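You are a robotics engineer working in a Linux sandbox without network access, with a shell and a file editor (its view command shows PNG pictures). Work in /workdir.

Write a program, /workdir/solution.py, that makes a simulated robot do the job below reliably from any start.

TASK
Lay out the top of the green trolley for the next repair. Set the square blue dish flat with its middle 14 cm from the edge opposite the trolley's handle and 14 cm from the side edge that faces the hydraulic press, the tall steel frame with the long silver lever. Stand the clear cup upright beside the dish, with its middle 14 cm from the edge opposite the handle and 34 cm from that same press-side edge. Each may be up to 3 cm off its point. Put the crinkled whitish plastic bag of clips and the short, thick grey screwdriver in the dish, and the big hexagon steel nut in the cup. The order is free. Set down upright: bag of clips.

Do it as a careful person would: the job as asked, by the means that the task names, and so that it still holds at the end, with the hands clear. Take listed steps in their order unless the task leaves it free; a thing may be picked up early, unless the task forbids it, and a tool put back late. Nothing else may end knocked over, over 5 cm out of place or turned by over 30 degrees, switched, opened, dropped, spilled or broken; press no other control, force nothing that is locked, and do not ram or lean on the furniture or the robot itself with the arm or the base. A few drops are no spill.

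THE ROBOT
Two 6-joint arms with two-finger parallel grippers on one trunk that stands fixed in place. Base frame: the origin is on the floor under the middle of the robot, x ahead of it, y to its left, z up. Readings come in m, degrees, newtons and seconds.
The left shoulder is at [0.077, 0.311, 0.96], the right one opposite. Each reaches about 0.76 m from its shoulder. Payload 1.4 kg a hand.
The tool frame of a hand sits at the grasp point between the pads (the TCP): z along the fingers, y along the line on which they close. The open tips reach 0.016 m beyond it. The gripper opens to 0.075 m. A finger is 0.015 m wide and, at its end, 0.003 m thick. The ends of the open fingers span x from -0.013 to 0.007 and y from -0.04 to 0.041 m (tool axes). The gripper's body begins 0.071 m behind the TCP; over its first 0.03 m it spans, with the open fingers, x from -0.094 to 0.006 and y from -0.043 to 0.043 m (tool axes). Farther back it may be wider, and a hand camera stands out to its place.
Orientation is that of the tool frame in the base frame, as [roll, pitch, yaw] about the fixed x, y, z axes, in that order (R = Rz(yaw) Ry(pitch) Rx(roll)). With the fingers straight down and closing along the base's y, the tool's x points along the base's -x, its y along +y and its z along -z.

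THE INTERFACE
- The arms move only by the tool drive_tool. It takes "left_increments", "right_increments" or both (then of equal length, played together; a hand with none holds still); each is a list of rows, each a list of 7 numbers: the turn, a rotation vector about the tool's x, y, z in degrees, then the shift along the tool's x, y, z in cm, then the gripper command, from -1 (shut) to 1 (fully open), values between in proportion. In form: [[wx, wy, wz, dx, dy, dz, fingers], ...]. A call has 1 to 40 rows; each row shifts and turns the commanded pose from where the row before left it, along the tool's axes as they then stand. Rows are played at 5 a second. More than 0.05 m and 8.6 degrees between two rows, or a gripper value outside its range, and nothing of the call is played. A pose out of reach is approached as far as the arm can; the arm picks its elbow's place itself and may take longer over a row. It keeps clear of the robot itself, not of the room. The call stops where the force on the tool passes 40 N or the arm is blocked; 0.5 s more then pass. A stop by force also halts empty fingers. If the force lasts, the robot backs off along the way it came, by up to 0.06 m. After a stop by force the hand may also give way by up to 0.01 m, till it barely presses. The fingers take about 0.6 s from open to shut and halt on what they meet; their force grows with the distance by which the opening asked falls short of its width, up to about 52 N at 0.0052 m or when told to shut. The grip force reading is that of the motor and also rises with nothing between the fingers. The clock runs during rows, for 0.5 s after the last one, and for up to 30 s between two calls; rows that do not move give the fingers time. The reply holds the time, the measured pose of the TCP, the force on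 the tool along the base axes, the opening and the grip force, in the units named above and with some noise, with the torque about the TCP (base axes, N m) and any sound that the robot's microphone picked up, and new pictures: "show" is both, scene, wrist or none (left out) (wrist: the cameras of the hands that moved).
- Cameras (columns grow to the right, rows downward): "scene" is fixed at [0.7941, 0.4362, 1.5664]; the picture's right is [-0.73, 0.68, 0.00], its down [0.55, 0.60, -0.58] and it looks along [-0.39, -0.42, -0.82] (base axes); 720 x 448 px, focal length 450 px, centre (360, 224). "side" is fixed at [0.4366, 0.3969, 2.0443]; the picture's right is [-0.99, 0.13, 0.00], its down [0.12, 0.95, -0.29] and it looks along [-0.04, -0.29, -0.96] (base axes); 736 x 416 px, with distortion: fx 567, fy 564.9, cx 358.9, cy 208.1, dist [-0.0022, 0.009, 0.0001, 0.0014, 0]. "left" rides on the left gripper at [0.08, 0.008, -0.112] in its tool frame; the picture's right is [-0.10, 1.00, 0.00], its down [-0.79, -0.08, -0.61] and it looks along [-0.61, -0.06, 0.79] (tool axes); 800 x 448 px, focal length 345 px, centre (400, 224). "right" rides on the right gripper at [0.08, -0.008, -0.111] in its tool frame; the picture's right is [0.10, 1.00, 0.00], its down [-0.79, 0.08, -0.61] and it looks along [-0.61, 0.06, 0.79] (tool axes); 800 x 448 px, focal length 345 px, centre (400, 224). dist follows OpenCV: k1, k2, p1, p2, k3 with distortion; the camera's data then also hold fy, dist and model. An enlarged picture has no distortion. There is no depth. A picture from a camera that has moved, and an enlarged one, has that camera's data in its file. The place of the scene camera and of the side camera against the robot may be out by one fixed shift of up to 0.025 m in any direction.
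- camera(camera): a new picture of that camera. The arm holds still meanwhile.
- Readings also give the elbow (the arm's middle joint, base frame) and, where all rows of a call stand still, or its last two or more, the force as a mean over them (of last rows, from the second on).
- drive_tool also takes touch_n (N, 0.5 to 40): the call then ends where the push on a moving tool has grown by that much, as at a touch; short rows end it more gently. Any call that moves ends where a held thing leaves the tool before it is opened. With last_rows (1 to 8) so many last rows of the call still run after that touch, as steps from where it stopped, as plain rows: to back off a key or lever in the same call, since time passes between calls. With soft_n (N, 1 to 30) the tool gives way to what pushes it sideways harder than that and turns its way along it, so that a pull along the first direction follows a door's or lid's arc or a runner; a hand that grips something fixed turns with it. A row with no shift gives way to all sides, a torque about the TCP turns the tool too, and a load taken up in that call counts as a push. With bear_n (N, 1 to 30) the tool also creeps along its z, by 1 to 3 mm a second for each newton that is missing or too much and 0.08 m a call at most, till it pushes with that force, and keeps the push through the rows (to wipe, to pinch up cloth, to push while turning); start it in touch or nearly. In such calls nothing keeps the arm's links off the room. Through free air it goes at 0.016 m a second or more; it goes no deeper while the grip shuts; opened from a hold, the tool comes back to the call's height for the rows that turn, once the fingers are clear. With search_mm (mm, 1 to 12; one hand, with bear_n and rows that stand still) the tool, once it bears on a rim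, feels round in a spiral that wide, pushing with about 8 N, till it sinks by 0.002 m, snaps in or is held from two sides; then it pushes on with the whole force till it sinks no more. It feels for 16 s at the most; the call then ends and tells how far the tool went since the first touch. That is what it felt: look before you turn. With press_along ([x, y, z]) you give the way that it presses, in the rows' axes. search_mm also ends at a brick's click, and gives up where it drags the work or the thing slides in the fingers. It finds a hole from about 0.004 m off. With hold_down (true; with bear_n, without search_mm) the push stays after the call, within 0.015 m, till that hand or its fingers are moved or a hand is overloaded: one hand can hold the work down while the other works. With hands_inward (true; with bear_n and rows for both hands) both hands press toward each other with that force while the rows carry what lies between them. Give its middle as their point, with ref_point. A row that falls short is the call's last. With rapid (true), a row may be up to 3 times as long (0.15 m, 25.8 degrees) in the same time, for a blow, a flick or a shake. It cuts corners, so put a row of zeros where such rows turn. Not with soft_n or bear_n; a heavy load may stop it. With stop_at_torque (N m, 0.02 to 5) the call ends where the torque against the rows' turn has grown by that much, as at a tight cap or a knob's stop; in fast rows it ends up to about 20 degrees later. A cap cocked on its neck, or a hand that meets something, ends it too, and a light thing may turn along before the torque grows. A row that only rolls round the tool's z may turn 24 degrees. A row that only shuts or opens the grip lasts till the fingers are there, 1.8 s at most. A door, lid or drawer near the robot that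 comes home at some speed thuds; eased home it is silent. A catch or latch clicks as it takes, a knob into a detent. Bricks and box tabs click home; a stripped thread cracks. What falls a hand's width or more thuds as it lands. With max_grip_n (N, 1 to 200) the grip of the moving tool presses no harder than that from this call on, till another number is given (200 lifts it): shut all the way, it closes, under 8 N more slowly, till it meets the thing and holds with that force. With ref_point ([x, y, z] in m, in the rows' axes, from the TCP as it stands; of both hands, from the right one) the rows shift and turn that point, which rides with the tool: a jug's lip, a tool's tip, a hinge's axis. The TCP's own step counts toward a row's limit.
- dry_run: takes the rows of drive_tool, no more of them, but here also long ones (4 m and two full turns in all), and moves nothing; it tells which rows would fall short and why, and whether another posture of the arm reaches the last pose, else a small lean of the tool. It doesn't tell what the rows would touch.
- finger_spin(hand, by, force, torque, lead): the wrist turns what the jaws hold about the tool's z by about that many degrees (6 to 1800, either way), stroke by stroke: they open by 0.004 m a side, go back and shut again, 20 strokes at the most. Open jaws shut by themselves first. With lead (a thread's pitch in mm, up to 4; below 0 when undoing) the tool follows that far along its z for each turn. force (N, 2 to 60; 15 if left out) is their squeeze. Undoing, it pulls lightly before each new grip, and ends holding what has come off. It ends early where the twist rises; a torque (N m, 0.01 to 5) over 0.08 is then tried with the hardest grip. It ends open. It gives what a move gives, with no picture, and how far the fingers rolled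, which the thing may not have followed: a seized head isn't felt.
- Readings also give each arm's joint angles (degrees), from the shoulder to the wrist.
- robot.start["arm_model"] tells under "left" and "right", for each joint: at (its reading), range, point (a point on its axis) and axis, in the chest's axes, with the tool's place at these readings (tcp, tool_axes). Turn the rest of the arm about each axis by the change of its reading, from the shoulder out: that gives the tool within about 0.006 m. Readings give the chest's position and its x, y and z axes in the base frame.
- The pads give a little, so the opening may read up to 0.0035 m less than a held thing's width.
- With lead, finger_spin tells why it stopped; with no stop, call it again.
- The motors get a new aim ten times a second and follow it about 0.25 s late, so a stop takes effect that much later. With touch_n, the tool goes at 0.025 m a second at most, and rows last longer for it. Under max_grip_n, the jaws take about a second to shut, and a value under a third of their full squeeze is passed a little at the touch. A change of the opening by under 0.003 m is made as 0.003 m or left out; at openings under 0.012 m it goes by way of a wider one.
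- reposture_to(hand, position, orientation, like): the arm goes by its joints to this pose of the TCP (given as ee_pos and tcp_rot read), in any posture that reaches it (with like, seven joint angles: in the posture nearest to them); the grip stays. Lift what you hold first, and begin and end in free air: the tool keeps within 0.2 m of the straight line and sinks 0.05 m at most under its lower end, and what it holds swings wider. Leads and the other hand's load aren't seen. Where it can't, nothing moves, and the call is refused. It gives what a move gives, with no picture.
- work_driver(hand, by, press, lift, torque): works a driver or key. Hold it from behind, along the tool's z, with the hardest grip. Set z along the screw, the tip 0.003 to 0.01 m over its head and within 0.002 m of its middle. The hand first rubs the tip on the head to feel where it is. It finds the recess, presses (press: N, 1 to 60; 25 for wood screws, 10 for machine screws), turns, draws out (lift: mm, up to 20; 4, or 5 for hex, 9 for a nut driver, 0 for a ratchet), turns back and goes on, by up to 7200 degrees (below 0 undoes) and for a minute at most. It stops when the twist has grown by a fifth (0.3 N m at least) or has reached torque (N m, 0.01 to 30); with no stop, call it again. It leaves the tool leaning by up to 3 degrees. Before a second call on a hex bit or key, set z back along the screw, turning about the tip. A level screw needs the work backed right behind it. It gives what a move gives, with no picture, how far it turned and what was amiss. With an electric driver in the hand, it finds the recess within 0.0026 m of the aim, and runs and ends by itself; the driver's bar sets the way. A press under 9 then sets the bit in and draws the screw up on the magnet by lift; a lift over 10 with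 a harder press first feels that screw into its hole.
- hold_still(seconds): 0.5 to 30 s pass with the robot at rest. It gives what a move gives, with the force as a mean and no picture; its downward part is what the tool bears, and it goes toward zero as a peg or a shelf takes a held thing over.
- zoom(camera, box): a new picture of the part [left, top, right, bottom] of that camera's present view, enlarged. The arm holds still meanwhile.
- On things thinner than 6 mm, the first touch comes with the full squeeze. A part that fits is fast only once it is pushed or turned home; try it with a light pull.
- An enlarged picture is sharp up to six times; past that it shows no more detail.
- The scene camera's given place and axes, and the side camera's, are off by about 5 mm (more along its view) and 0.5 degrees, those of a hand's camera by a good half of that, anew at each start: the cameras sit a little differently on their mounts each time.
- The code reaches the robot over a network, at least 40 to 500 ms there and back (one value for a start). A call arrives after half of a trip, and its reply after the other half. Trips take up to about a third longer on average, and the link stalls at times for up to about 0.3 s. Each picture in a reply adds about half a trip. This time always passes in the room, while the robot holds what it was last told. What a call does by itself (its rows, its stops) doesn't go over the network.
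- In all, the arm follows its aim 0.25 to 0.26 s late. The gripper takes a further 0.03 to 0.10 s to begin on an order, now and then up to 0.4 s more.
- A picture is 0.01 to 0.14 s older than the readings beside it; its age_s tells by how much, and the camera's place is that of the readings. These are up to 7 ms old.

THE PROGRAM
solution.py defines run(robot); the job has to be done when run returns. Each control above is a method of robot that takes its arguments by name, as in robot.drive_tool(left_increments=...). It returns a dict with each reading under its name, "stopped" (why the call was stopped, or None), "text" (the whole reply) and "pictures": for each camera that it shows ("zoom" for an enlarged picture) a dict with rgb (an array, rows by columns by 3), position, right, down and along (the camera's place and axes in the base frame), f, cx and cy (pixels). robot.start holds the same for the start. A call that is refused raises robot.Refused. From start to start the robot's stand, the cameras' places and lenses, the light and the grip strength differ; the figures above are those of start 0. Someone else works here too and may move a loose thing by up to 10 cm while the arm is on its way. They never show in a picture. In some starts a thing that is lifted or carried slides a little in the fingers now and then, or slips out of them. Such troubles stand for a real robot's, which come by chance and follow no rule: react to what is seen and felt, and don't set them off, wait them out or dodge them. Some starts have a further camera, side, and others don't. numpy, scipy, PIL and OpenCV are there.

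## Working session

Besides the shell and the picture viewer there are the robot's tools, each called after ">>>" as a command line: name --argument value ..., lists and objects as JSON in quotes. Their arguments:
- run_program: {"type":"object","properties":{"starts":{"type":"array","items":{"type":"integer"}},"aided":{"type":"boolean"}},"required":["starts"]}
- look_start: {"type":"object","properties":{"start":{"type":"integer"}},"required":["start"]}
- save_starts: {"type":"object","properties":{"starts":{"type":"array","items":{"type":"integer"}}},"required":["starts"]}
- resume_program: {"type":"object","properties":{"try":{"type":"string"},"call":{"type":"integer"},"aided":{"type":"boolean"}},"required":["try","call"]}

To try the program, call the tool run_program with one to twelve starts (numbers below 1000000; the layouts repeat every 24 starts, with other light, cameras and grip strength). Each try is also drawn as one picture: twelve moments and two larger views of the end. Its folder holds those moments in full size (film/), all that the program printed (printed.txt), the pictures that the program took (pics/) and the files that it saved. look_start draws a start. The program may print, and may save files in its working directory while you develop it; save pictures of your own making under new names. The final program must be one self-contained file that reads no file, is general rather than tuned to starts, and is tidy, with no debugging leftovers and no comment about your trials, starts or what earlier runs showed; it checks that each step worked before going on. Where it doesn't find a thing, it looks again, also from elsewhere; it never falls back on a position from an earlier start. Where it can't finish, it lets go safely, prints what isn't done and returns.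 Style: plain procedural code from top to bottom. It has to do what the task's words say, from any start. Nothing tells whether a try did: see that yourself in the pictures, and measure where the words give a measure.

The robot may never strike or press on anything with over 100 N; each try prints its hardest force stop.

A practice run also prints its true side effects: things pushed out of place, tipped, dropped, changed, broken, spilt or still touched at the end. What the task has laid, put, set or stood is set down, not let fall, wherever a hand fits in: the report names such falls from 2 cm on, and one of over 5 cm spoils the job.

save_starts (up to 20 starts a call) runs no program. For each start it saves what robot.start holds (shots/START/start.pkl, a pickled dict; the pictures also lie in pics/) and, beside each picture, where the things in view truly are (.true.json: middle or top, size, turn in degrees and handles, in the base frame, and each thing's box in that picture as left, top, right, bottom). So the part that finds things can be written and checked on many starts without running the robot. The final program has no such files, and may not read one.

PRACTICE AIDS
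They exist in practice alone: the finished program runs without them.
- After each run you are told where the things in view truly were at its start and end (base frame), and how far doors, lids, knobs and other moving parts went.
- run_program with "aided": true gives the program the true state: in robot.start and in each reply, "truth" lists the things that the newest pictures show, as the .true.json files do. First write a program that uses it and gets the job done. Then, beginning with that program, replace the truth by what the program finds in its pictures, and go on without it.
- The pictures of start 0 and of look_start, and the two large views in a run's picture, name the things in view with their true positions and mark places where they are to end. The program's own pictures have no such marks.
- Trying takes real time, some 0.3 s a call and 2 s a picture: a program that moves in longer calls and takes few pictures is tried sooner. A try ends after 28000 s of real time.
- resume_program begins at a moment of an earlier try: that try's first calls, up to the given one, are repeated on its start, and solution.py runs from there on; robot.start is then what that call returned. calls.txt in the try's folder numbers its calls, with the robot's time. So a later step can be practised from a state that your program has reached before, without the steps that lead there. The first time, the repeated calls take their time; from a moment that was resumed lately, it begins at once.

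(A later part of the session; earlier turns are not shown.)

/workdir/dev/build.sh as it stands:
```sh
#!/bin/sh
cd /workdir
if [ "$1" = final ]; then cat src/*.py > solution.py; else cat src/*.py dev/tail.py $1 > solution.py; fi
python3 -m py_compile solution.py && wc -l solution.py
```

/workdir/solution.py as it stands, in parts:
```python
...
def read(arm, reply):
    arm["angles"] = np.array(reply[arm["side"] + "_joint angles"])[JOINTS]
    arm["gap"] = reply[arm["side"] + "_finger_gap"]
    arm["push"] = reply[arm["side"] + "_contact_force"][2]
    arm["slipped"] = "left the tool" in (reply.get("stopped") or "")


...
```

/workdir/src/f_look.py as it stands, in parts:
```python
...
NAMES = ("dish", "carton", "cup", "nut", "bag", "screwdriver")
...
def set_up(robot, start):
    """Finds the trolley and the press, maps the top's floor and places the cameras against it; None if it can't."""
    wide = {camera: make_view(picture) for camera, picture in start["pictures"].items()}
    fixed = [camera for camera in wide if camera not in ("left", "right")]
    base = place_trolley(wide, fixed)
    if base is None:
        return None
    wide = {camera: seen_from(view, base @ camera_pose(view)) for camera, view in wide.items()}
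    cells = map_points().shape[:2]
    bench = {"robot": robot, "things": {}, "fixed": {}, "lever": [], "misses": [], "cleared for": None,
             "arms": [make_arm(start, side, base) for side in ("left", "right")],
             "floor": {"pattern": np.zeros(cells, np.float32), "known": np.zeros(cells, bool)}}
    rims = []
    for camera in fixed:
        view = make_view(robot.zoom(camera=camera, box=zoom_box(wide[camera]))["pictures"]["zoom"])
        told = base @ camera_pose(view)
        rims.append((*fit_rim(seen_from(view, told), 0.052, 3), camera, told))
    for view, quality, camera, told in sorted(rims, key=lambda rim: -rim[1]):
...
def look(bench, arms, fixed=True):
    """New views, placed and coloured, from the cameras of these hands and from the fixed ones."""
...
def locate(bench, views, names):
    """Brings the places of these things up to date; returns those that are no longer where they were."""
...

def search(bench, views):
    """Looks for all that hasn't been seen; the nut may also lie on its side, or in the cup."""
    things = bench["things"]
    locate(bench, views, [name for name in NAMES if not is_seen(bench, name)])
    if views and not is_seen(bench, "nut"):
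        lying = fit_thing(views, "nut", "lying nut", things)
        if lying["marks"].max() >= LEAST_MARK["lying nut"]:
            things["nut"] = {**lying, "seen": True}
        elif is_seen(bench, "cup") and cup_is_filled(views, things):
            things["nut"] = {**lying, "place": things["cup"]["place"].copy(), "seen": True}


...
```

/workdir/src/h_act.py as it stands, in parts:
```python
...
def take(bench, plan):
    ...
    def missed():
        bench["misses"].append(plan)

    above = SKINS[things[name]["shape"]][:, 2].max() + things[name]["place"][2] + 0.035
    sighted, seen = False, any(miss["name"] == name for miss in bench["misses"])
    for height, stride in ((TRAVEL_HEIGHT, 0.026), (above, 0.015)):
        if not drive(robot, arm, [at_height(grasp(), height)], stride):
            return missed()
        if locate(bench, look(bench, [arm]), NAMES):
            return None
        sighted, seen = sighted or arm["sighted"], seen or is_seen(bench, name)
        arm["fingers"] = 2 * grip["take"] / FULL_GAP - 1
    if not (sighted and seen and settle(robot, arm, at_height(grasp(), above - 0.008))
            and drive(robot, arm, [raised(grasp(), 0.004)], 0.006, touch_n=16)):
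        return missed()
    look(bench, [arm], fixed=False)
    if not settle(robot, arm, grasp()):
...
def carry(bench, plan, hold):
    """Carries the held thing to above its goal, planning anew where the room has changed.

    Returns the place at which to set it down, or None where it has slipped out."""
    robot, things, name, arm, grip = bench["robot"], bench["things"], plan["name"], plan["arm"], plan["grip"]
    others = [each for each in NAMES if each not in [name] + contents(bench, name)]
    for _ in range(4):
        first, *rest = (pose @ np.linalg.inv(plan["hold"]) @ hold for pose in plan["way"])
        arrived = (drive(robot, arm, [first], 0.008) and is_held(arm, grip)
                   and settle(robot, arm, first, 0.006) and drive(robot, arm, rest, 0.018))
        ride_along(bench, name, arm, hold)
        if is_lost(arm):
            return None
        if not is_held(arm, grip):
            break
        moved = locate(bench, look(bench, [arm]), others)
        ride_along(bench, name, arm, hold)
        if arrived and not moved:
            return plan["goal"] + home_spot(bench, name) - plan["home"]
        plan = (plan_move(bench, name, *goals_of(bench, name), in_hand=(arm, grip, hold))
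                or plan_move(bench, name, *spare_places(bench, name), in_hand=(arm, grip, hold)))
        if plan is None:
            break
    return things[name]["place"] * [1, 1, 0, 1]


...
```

View /workdir/dev/m1.png

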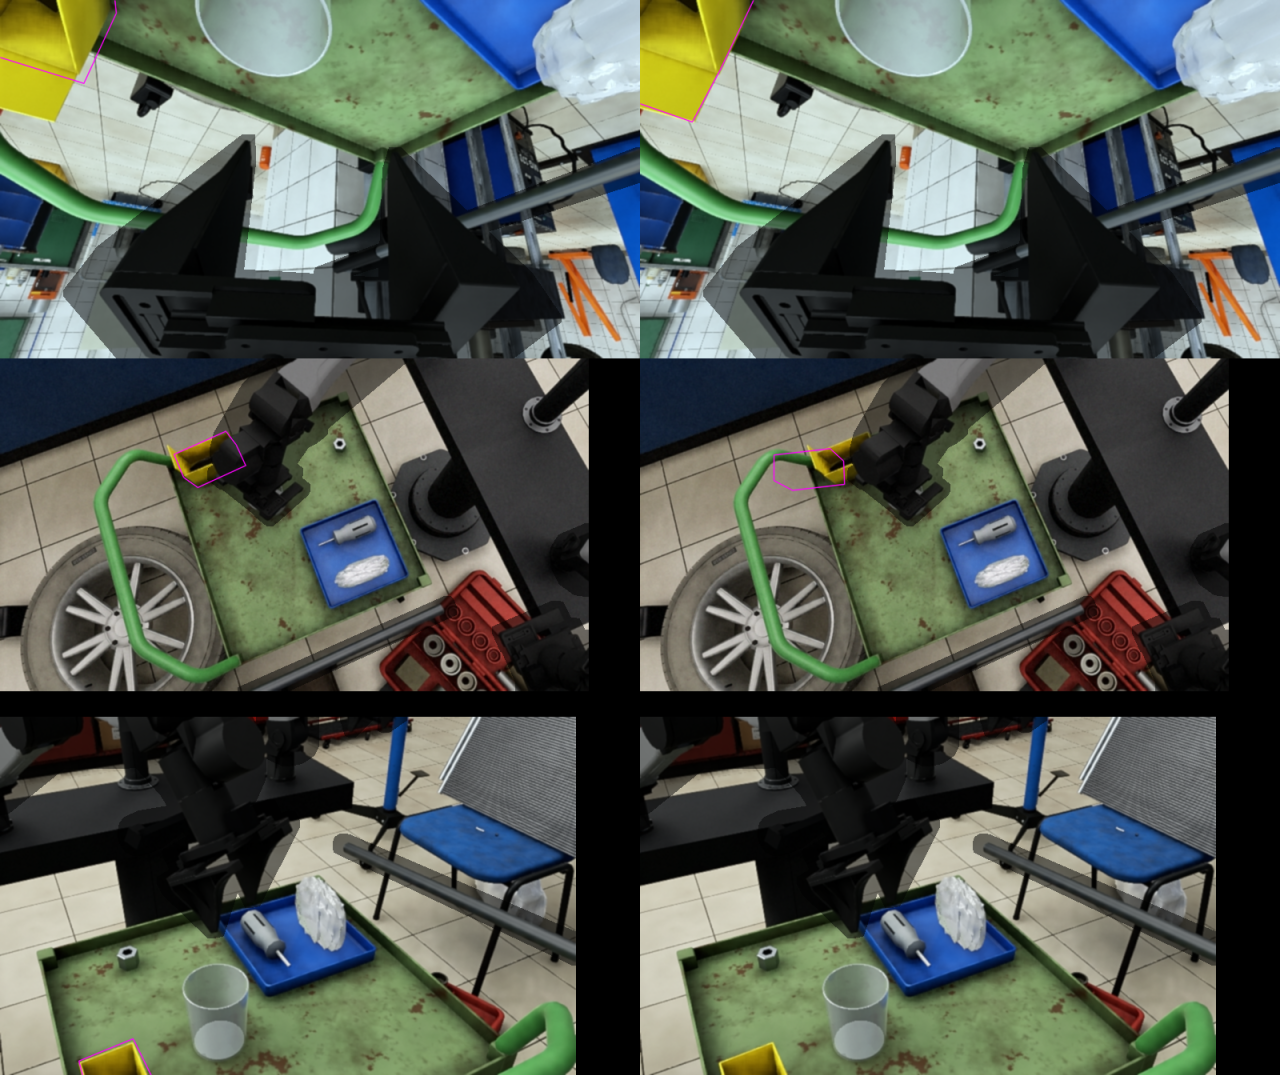

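```bash
cd /workdir && python3 - <<'EOF'
p='src/f_look.py'; s=open(p).read()
s=s.replace('"misses": [], "cleared for": None,','"misses": [], "jumps": [], "cleared for": None,')
s=s.replace('''def search(bench, views):''','''def has_changed(bench, views, names):
    """Whether any of these things has moved; the same jump seen a second time is a trick of the view."""
    things, before, changed = bench["things"], dict(bench["things"]), False
    for name in locate(bench, views, names):
        jump = np.r_[before[name]["place"][:2], things[name]["place"][:2]]
        if any(np.abs(jump - known).max() < 0.01 for known in bench["jumps"]):
            things[name] = before[name]
        else:
            bench["jumps"].append(jump)
            changed = True
    return changed


def search(bench, views):''')
open(p,'w').write(s)
p='src/h_act.py'; s=open(p).read()
for old,new in (('if locate(bench, look(bench, [arm]), NAMES):','if has_changed(bench, look(bench, [arm]), NAMES):'),
                ('moved = locate(bench, look(bench, [arm]), others)','changed = has_changed(bench, look(bench, [arm]), others)'),
                ('if arrived and not moved:','if arrived and not changed:')):
    assert old in s; s=s.replace(old,new)
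open(p,'w').write(s)
EOF
cat > dev/t_false2.py <<'EOF'
exec(open('dev/load.py').read())
import copy
before,views=pickle.load(open('/tmp/false300.pkl','rb')); b={'jumps':[]}
for k in range(3):
    b['things']=copy.deepcopy(before); print(has_changed(b,views,NAMES),b['things']['carton']['place'])
EOF
python3 dev/t_false2.py; sh dev/build.sh final && cp solution.py dev/solution_final_v13.py && awk 'length>120' solution.py
```

```text
True [  0.231  -0.22    0.    164.502]
False [  0.132  -0.207   0.    183.997]
False [  0.132  -0.207   0.    183.997]
1415 solution.py
```

>>> run_program --starts '[400,401,402,403,404,405,406,407,408,409,410,411]'

```text
start 400: the program ran to its end; ended at 347 s after 188 calls; force stops 0; side effects: none; picture: runs/031_start400/film.png
truly, at the start (base frame, m): weight tray middle [0.6, 0.12, 0.737], turned 0.0 degrees; tool trolley top tray top [0.515, -0.015, 0.725], turned 0.0 degrees; bag of clips middle [0.449, -0.151, 0.778], turned 90.0 degrees; weight tray top [0.6, 0.12, 0.728], turned 0.0 degrees; mixing cup middle [0.55, -0.08, 0.775], turned 0.0 degrees; nut middle [0.34, -0.15, 0.738], turned 0.0 degrees; stubby screwdriver middle [0.432, -0.228, 0.743], turned 4.0 degrees; hydraulic press pump lever middle [0.656, 0.302, 0.87], turned to -0.0 degrees (shut 0.0, open 20.0)
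truly, at the end (base frame, m): weight tray middle [0.412, 0.108, 0.737], turned 0.0 degrees; tool trolley top tray top [0.515, -0.015, 0.725], turned 0.0 degrees; bag of clips middle [0.412, 0.16, 0.782], turned 87.0 degrees; weight tray top [0.412, 0.108, 0.728], turned 0.0 degrees; mixing cup middle [0.41, -0.087, 0.775], turned 1.0 degrees; nut middle [0.417, -0.084, 0.742], turned -1.0 degrees; stubby screwdriver middle [0.411, 0.065, 0.747], turned 0.0 degrees; hydraulic press pump lever middle [0.656, 0.302, 0.87], turned to -0.0 degrees (shut 0.0, open 20.0)
truly, parts that move: hydraulic press pump lever turns from 0 (shut) to 20 (open) degrees: -0 at the start, -0 to -0 on the way, -0 at the end; hydraulic press release knob turns from 0 (shut) to 90 (open) degrees: 0 at the start, 0 to 0 on the way, 0 at the end

start 401: the program ran to its end; ended at 344 s after 212 calls; force stops 0; side effects: none; picture: runs/031_start401/film.png
truly, at the start (base frame, m): weight tray middle [0.6, 0.12, 0.737], turned 0.0 degrees; tool trolley top tray top [0.515, -0.015, 0.725], turned 0.0 degrees; bag of clips middle [0.449, -0.151, 0.778], turned 90.0 degrees; weight tray top [0.6, 0.12, 0.728], turned 0.0 degrees; mixing cup middle [0.55, -0.08, 0.775], turned 0.0 degrees; nut middle [0.34, -0.15, 0.738], turned 0.0 degrees; stubby screwdriver middle [0.432, -0.228, 0.743], turned 4.0 degrees; hydraulic press pump lever middle [0.656, 0.302, 0.87], turned to -0.0 degrees (shut 0.0, open 20.0)
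truly, at the end (base frame, m): weight tray middle [0.41, 0.109, 0.737], turned -1.0 degrees; tool trolley top tray top [0.515, -0.015, 0.725], turned 0.0 degrees; bag of clips middle [0.411, 0.163, 0.782], turned 88.0 degrees; weight tray top [0.41, 0.109, 0.728], turned -1.0 degrees; mixing cup middle [0.408, -0.083, 0.775], turned -3.0 degrees; nut middle [0.417, -0.084, 0.742], turned -1.0 degrees; stubby screwdriver middle [0.408, 0.067, 0.747], turned 0.0 degrees; hydraulic press pump lever middle [0.656, 0.302, 0.87], turned to -0.0 degrees (shut 0.0, open 20.0)
truly, parts that move: hydraulic press pump lever turns from 0 (shut) to 20 (open) degrees: -0 at the start, -0 to -0 on the way, -0 at the end; hydraulic press release knob turns from 0 (shut) to 90 (open) degrees: 0 at the start, 0 to 0 on the way, 0 at the end

start 402: the program ran to its end; ended at 310 s after 170 calls; force stops 0; side effects: none; picture: runs/031_start402/film.png
truly, at the start (base frame, m): weight tray middle [0.6, 0.12, 0.737], turned 0.0 degrees; tool trolley top tray top [0.515, -0.015, 0.725], turned 0.0 degrees; bag of clips middle [0.449, -0.151, 0.778], turned 90.0 degrees; weight tray top [0.6, 0.12, 0.728], turned 0.0 degrees; mixing cup middle [0.55, -0.08, 0.775], turned 0.0 degrees; nut middle [0.34, -0.15, 0.738], turned 0.0 degrees; stubby screwdriver middle [0.432, -0.228, 0.743], turned 4.0 degrees; hydraulic press pump lever middle [0.656, 0.302, 0.87], turned to -0.0 degrees (shut 0.0, open 20.0); open carton middle [0.645, -0.225, 0.792], turned 2.0 degrees; worn brake pad middle [0.645, -0.229, 0.751], turned 2.0 degrees
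truly, at the end (base frame, m): weight tray middle [0.416, 0.109, 0.737], turned -2.0 degrees; tool trolley top tray top [0.515, -0.015, 0.725], turned 0.0 degrees; bag of clips middle [0.417, 0.163, 0.782], turned 87.0 degrees; weight tray top [0.416, 0.109, 0.728], turned -2.0 degrees; mixing cup middle [0.414, -0.086, 0.775], turned 4.0 degrees; nut middle [0.416, -0.095, 0.742], turned 0.0 degrees; stubby screwdriver middle [0.415, 0.065, 0.747], turned -2.0 degrees; hydraulic press pump lever middle [0.656, 0.302, 0.87], turned to -0.0 degrees (shut 0.0, open 20.0)
truly, parts that move: hydraulic press pump lever turns from 0 (shut) to 20 (open) degrees: -0 at the start, -0 to -0 on the way, -0 at the end; hydraulic press release knob turns from 0 (shut) to 90 (open) degrees: 0 at the start, 0 to 0 on the way, 0 at the end

start 403: the program ran to its end; ended at 270 s after 171 calls; force stops 0; side effects: none; picture: runs/031_start403/film.png
truly, at the start (base frame, m): weight tray middle [0.6, 0.12, 0.737], turned 0.0 degrees; tool trolley top tray top [0.515, -0.015, 0.725], turned 0.0 degrees; bag of clips middle [0.449, -0.151, 0.778], turned 90.0 degrees; weight tray top [0.6, 0.12, 0.728], turned 0.0 degrees; mixing cup middle [0.55, -0.08, 0.775], turned 0.0 degrees; nut middle [0.34, -0.15, 0.738], turned 0.0 degrees; stubby screwdriver middle [0.432, -0.228, 0.743], turned 4.0 degrees; hydraulic press pump lever middle [0.656, 0.302, 0.87], turned to -0.0 degrees (shut 0.0, open 20.0); open carton middle [0.645, -0.225, 0.792], turned 2.0 degrees; worn brake pad middle [0.645, -0.229, 0.751], turned 2.0 degrees
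truly, at the end (base frame, m): weight tray middle [0.41, 0.109, 0.737], turned 0.0 degrees; tool trolley top tray top [0.515, -0.015, 0.725], turned 0.0 degrees; bag of clips middle [0.409, 0.161, 0.782], turned 87.0 degrees; weight tray top [0.41, 0.109, 0.728], turned 0.0 degrees; mixing cup middle [0.413, -0.086, 0.775], turned 2.0 degrees; nut middle [0.415, -0.081, 0.742], turned -5.0 degrees; stubby screwdriver middle [0.407, 0.066, 0.747], turned 0.0 degrees; hydraulic press pump lever middle [0.656, 0.302, 0.87], turned to -0.0 degrees (shut 0.0, open 20.0)
truly, parts that move: hydraulic press pump lever turns from 0 (shut) to 20 (open) degrees: -0 at the start, -0 to -0 on the way, -0 at the end; hydraulic press release knob turns from 0 (shut) to 90 (open) degrees: 0 at the start, 0 to 0 on the way, 0 at the end

start 404: the program ran to its end; ended at 325 s after 170 calls; force stops 0; side effects: none; picture: runs/031_start404/film.png
truly, at the start (base frame, m): weight tray middle [0.6, 0.12, 0.737], turned 0.0 degrees; tool trolley top tray top [0.515, -0.015, 0.725], turned 0.0 degrees; bag of clips middle [0.449, -0.151, 0.778], turned 90.0 degrees; weight tray top [0.6, 0.12, 0.728], turned 0.0 degrees; mixing cup middle [0.55, -0.08, 0.775], turned 0.0 degrees; nut middle [0.34, -0.15, 0.738], turned 0.0 degrees; stubby screwdriver middle [0.432, -0.228, 0.743], turned 4.0 degrees; hydraulic press pump lever middle [0.656, 0.302, 0.87], turned to -0.0 degrees (shut 0.0, open 20.0)
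truly, at the end (base frame, m): weight tray middle [0.418, 0.109, 0.737], turned 0.0 degrees; tool trolley top tray top [0.515, -0.015, 0.725], turned 0.0 degrees; bag of clips middle [0.42, 0.164, 0.782], turned 89.0 degrees; weight tray top [0.418, 0.109, 0.728], turned 0.0 degrees; mixing cup middle [0.412, -0.087, 0.775], turned -1.0 degrees; nut middle [0.413, -0.087, 0.742], turned 0.0 degrees; stubby screwdriver middle [0.418, 0.068, 0.747], turned 0.0 degrees; hydraulic press pump lever middle [0.656, 0.302, 0.87], turned to -0.0 degrees (shut 0.0, open 20.0)
truly, parts that move: hydraulic press pump lever turns from 0 (shut) to 20 (open) degrees: -0 at the start, -0 to -0 on the way, -0 at the end; hydraulic press release knob turns from 0 (shut) to 90 (open) degrees: 0 at the start, 0 to 0 on the way, 0 at the end

start 405: the program ran to its end; ended at 305 s after 173 calls; force stops 0; side effects: none; picture: runs/031_start405/film.png
truly, at the start (base frame, m): weight tray middle [0.6, 0.12, 0.737], turned 0.0 degrees; tool trolley top tray top [0.515, -0.015, 0.725], turned 0.0 degrees; bag of clips middle [0.449, -0.151, 0.778], turned 90.0 degrees; weight tray top [0.6, 0.12, 0.728], turned 0.0 degrees; mixing cup middle [0.55, -0.08, 0.775], turned 0.0 degrees; nut middle [0.34, -0.15, 0.738], turned 0.0 degrees; stubby screwdriver middle [0.432, -0.228, 0.743], turned 4.0 degrees; hydraulic press pump lever middle [0.656, 0.302, 0.87], turned to -0.0 degrees (shut 0.0, open 20.0); open carton middle [0.645, -0.225, 0.792], turned 2.0 degrees; worn brake pad middle [0.645, -0.229, 0.751], turned 2.0 degrees
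truly, at the end (base frame, m): weight tray middle [0.413, 0.108, 0.737], turned 0.0 degrees; tool trolley top tray top [0.515, -0.015, 0.725], turned 0.0 degrees; bag of clips middle [0.412, 0.161, 0.782], turned 90.0 degrees; weight tray top [0.413, 0.108, 0.728], turned 0.0 degrees; mixing cup middle [0.409, -0.086, 0.775], turned -1.0 degrees; nut middle [0.414, -0.082, 0.742], turned -17.0 degrees; stubby screwdriver middle [0.41, 0.067, 0.747], turned 1.0 degrees; hydraulic press pump lever middle [0.656, 0.302, 0.87], turned to -0.0 degrees (shut 0.0, open 20.0)
truly, parts that move: hydraulic press pump lever turns from 0 (shut) to 20 (open) degrees: -0 at the start, -0 to -0 on the way, -0 at the end; hydraulic press release knob turns from 0 (shut) to 90 (open) degrees: 0 at the start, 0 to 0 on the way, 0 at the end

start 406: the program ran to its end; ended at 488 s after 260 calls; force stops 0; side effects: none; picture: runs/031_start406/film.png
truly, at the start (base frame, m): weight tray middle [0.6, 0.12, 0.737], turned 0.0 degrees; tool trolley top tray top [0.515, -0.015, 0.725], turned 0.0 degrees; bag of clips middle [0.449, -0.151, 0.778], turned 90.0 degrees; weight tray top [0.6, 0.12, 0.728], turned 0.0 degrees; mixing cup middle [0.55, -0.08, 0.775], turned 0.0 degrees; nut middle [0.34, -0.15, 0.738], turned 0.0 degrees; stubby screwdriver middle [0.432, -0.228, 0.743], turned 4.0 degrees; hydraulic press pump lever middle [0.656, 0.302, 0.87], turned to -0.0 degrees (shut 0.0, open 20.0); open carton middle [0.645, -0.225, 0.792], turned 2.0 degrees; worn brake pad middle [0.645, -0.229, 0.751], turned 2.0 degrees
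truly, at the end (base frame, m): weight tray middle [0.409, 0.112, 0.737], turned 0.0 degrees; tool trolley top tray top [0.515, -0.015, 0.725], turned 0.0 degrees; bag of clips middle [0.411, 0.162, 0.782], turned 86.0 degrees; weight tray top [0.409, 0.112, 0.728], turned 0.0 degrees; mixing cup middle [0.41, -0.091, 0.775], turned -3.0 degrees; nut middle [0.416, -0.107, 0.742], turned 18.0 degrees; stubby screwdriver middle [0.409, 0.07, 0.747], turned 0.0 degrees; hydraulic press pump lever middle [0.656, 0.302, 0.87], turned to -0.0 degrees (shut 0.0, open 20.0)
truly, parts that move: hydraulic press pump lever turns from 0 (shut) to 20 (open) degrees: -0 at the start, -0 to -0 on the way, -0 at the end; hydraulic press release knob turns from 0 (shut) to 90 (open) degrees: 0 at the start, 0 to 0 on the way, 0 at the end

start 407: the program ran to its end; ended at 301 s after 189 calls; force stops 0; side effects: none; picture: runs/031_start407/film.png
truly, at the start (base frame, m): weight tray middle [0.6, 0.12, 0.737], turned 0.0 degrees; tool trolley top tray top [0.515, -0.015, 0.725], turned 0.0 degrees; bag of clips middle [0.449, -0.151, 0.778], turned 90.0 degrees; weight tray top [0.6, 0.12, 0.728], turned 0.0 degrees; mixing cup middle [0.55, -0.08, 0.775], turned 0.0 degrees; nut middle [0.34, -0.15, 0.738], turned 0.0 degrees; stubby screwdriver middle [0.432, -0.228, 0.743], turned 4.0 degrees; hydraulic press pump lever middle [0.656, 0.302, 0.87], turned to -0.0 degrees (shut 0.0, open 20.0); open carton middle [0.645, -0.225, 0.792], turned 2.0 degrees; worn brake pad middle [0.645, -0.229, 0.751], turned 2.0 degrees
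truly, at the end (base frame, m): weight tray middle [0.414, 0.108, 0.737], turned 0.0 degrees; tool trolley top tray top [0.515, -0.015, 0.725], turned 0.0 degrees; bag of clips middle [0.413, 0.161, 0.782], turned 88.0 degrees; weight tray top [0.414, 0.108, 0.728], turned 0.0 degrees; mixing cup middle [0.41, -0.09, 0.775], turned -4.0 degrees; nut middle [0.412, -0.078, 0.743], turned -36.0 degrees; stubby screwdriver middle [0.412, 0.06, 0.747], turned 0.0 degrees
truly, parts that move: hydraulic press pump lever turns from 0 (shut) to 20 (open) degrees: -0 at the start, -0 to -0 on the way, -0 at the end; hydraulic press release knob turns from 0 (shut) to 90 (open) degrees: 0 at the start, 0 to 0 on the way, 0 at the end

start 408: the program ran to its end; ended at 329 s after 184 calls; force stops 0; side effects: none; picture: runs/031_start408/film.png
truly, at the start (base frame, m): weight tray middle [0.6, 0.17, 0.737], turned 0.0 degrees; tool trolley top tray top [0.515, 0.035, 0.725], turned 0.0 degrees; bag of clips middle [0.449, -0.101, 0.778], turned 90.0 degrees; weight tray top [0.6, 0.17, 0.728], turned 0.0 degrees; mixing cup middle [0.55, -0.03, 0.775], turned 0.0 degrees; nut middle [0.34, -0.1, 0.738], turned 0.0 degrees; stubby screwdriver middle [0.432, -0.178, 0.743], turned 4.0 degrees; hydraulic press pump lever middle [0.656, 0.352, 0.87], turned to -0.0 degrees (shut 0.0, open 20.0)
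truly, at the end (base frame, m): weight tray middle [0.408, 0.158, 0.737], turned 0.0 degrees; tool trolley top tray top [0.515, 0.035, 0.725], turned 0.0 degrees; bag of clips middle [0.41, 0.21, 0.782], turned 86.0 degrees; weight tray top [0.408, 0.158, 0.728], turned 0.0 degrees; mixing cup middle [0.406, -0.038, 0.775], turned 1.0 degrees; nut middle [0.405, -0.032, 0.742], turned 31.0 degrees; stubby screwdriver middle [0.408, 0.114, 0.747], turned 0.0 degrees; hydraulic press pump lever middle [0.656, 0.352, 0.87], turned to -0.0 degrees (shut 0.0, open 20.0)
truly, parts that move: hydraulic press pump lever turns from 0 (shut) to 20 (open) degrees: -0 at the start, -0 to -0 on the way, -0 at the end; hydraulic press release knob turns from 0 (shut) to 90 (open) degrees: 0 at the start, 0 to 0 on the way, 0 at the end

start 409: the program ran to its end; ended at 389 s after 210 calls; force stops 0; side effects: none; picture: runs/031_start409/film.png
truly, at the start (base frame, m): weight tray middle [0.65, 0.12, 0.737], turned 0.0 degrees; tool trolley top tray top [0.565, -0.015, 0.725], turned 0.0 degrees; bag of clips middle [0.499, -0.151, 0.778], turned 90.0 degrees; weight tray top [0.65, 0.12, 0.728], turned 0.0 degrees; mixing cup middle [0.6, -0.08, 0.775], turned 0.0 degrees; nut middle [0.39, -0.15, 0.738], turned 0.0 degrees; stubby screwdriver middle [0.482, -0.228, 0.743], turned 4.0 degrees
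truly, at the end (base frame, m): weight tray middle [0.462, 0.108, 0.737], turned -1.0 degrees; tool trolley top tray top [0.565, -0.015, 0.725], turned 0.0 degrees; bag of clips middle [0.464, 0.159, 0.782], turned 85.0 degrees; weight tray top [0.462, 0.108, 0.728], turned -1.0 degrees; mixing cup middle [0.455, -0.087, 0.775], turned 3.0 degrees; nut middle [0.442, -0.089, 0.742], turned 9.0 degrees; stubby screwdriver middle [0.455, 0.057, 0.747], turned -1.0 degrees
truly, parts that move: hydraulic press pump lever turns from 0 (shut) to 20 (open) degrees: -0 at the start, -0 to -0 on the way, -0 at the end; hydraulic press release knob turns from 0 (shut) to 90 (open) degrees: 0 at the start, 0 to 0 on the way, 0 at the end

start 410: the program ran to its end; ended at 276 s after 169 calls; force stops 0; side effects: none; picture: runs/031_start410/film.png
truly, at the start (base frame, m): weight tray middle [0.6, 0.12, 0.737], turned 0.0 degrees; tool trolley top tray top [0.515, -0.015, 0.725], turned 0.0 degrees; bag of clips middle [0.449, -0.151, 0.778], turned 90.0 degrees; weight tray top [0.6, 0.12, 0.728], turned 0.0 degrees; mixing cup middle [0.55, -0.08, 0.775], turned 0.0 degrees; nut middle [0.34, -0.15, 0.738], turned 0.0 degrees; stubby screwdriver middle [0.432, -0.228, 0.743], turned 4.0 degrees; hydraulic press pump lever middle [0.656, 0.302, 0.87], turned to -0.0 degrees (shut 0.0, open 20.0); open carton middle [0.645, -0.225, 0.792], turned 2.0 degrees
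truly, at the end (base frame, m): weight tray middle [0.415, 0.111, 0.737], turned 0.0 degrees; tool trolley top tray top [0.515, -0.015, 0.725], turned 0.0 degrees; bag of clips middle [0.417, 0.162, 0.782], turned 89.0 degrees; weight tray top [0.415, 0.111, 0.728], turned 0.0 degrees; mixing cup middle [0.408, -0.087, 0.775], turned -1.0 degrees; nut middle [0.414, -0.084, 0.742], turned 1.0 degrees; stubby screwdriver middle [0.418, 0.068, 0.747], turned 0.0 degrees; hydraulic press pump lever middle [0.656, 0.302, 0.87], turned to -0.0 degrees (shut 0.0, open 20.0)
truly, parts that move: hydraulic press pump lever turns from 0 (shut) to 20 (open) degrees: -0 at the start, -0 to -0 on the way, -0 at the end; hydraulic press release knob turns from 0 (shut) to 90 (open) degrees: 0 at the start, 0 to 0 on the way, 0 at the end

start 411: the program ran to its end; ended at 346 s after 169 calls; force stops 0; side effects: none; picture: runs/031_start411/film.png
truly, at the start (base frame, m): weight tray middle [0.6, 0.17, 0.737], turned 0.0 degrees; tool trolley top tray top [0.515, 0.035, 0.725], turned 0.0 degrees; bag of clips middle [0.449, -0.101, 0.778], turned 90.0 degrees; weight tray top [0.6, 0.17, 0.728], turned 0.0 degrees; mixing cup middle [0.55, -0.03, 0.775], turned 0.0 degrees; nut middle [0.34, -0.1, 0.738], turned 0.0 degrees; stubby screwdriver middle [0.432, -0.178, 0.743], turned 4.0 degrees; hydraulic press pump lever middle [0.656, 0.352, 0.87], turned to -0.0 degrees (shut 0.0, open 20.0)
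truly, at the end (base frame, m): weight tray middle [0.41, 0.16, 0.737], turned 0.0 degrees; tool trolley top tray top [0.515, 0.035, 0.725], turned 0.0 degrees; bag of clips middle [0.411, 0.21, 0.782], turned 87.0 degrees; weight tray top [0.41, 0.16, 0.728], turned 0.0 degrees; mixing cup middle [0.408, -0.036, 0.775], turned -6.0 degrees; nut middle [0.42, -0.036, 0.743], turned -17.0 degrees; stubby screwdriver middle [0.411, 0.119, 0.747], turned 1.0 degrees; hydraulic press pump lever middle [0.656, 0.352, 0.87], turned to -0.0 degrees (shut 0.0, open 20.0)
truly, parts that move: hydraulic press pump lever turns from 0 (shut) to 20 (open) degrees: -0 at the start, -0 to -0 on the way, -0 at the end; hydraulic press release knob turns from 0 (shut) to 90 (open) degrees: 0 at the start, 0 to 0 on the way, 0 at the end
```

```bash
cd /workdir; cmp solution.py dev/solution_final_v13.py && echo same; ls runs | grep 031; cat dev/sheet.py; for s in 406 401 409; do echo == $s; ls runs/031_start$s; cat runs/031_start$s/printed.txt; ls runs/031_start$s/pics | wc -l; done
```

```text
same
031_start400
031_start401
031_start402
031_start403
031_start404
031_start405
031_start406
031_start407
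031_start408
031_start409
031_start410
031_start411
import sys,cv2,numpy as np,glob
d=sys.argv[1]; ids=sys.argv[3:]; ims=[]
for i in ids:
    f=glob.glob(f'{d}/pics/{int(i):03d}_*.png')[0]; im=cv2.imread(f)
    s=min(400/im.shape[1],300/im.shape[0]); im=cv2.resize(im,None,fx=s,fy=s,interpolation=cv2.INTER_AREA)
    c=np.zeros((300,400,3),np.uint8); c[:im.shape[0],:im.shape[1]]=im
    cv2.putText(c,f.split('/')[-1],(4,16),0,0.55,(0,255,255),2); ims.append(c)
while len(ims)%4: ims.append(ims[0]*0)
cv2.imwrite(sys.argv[2],np.vstack([np.hstack(ims[i:i+4]) for i in range(0,len(ims),4)]))
== 406
calls.txt
film
film.png
pics
printed.txt
solution.py
248
== 401
calls.txt
film
film.png
pics
printed.txt
solution.py
202
== 409
calls.txt
film
film.png
pics
printed.txt
solution.py
200
```

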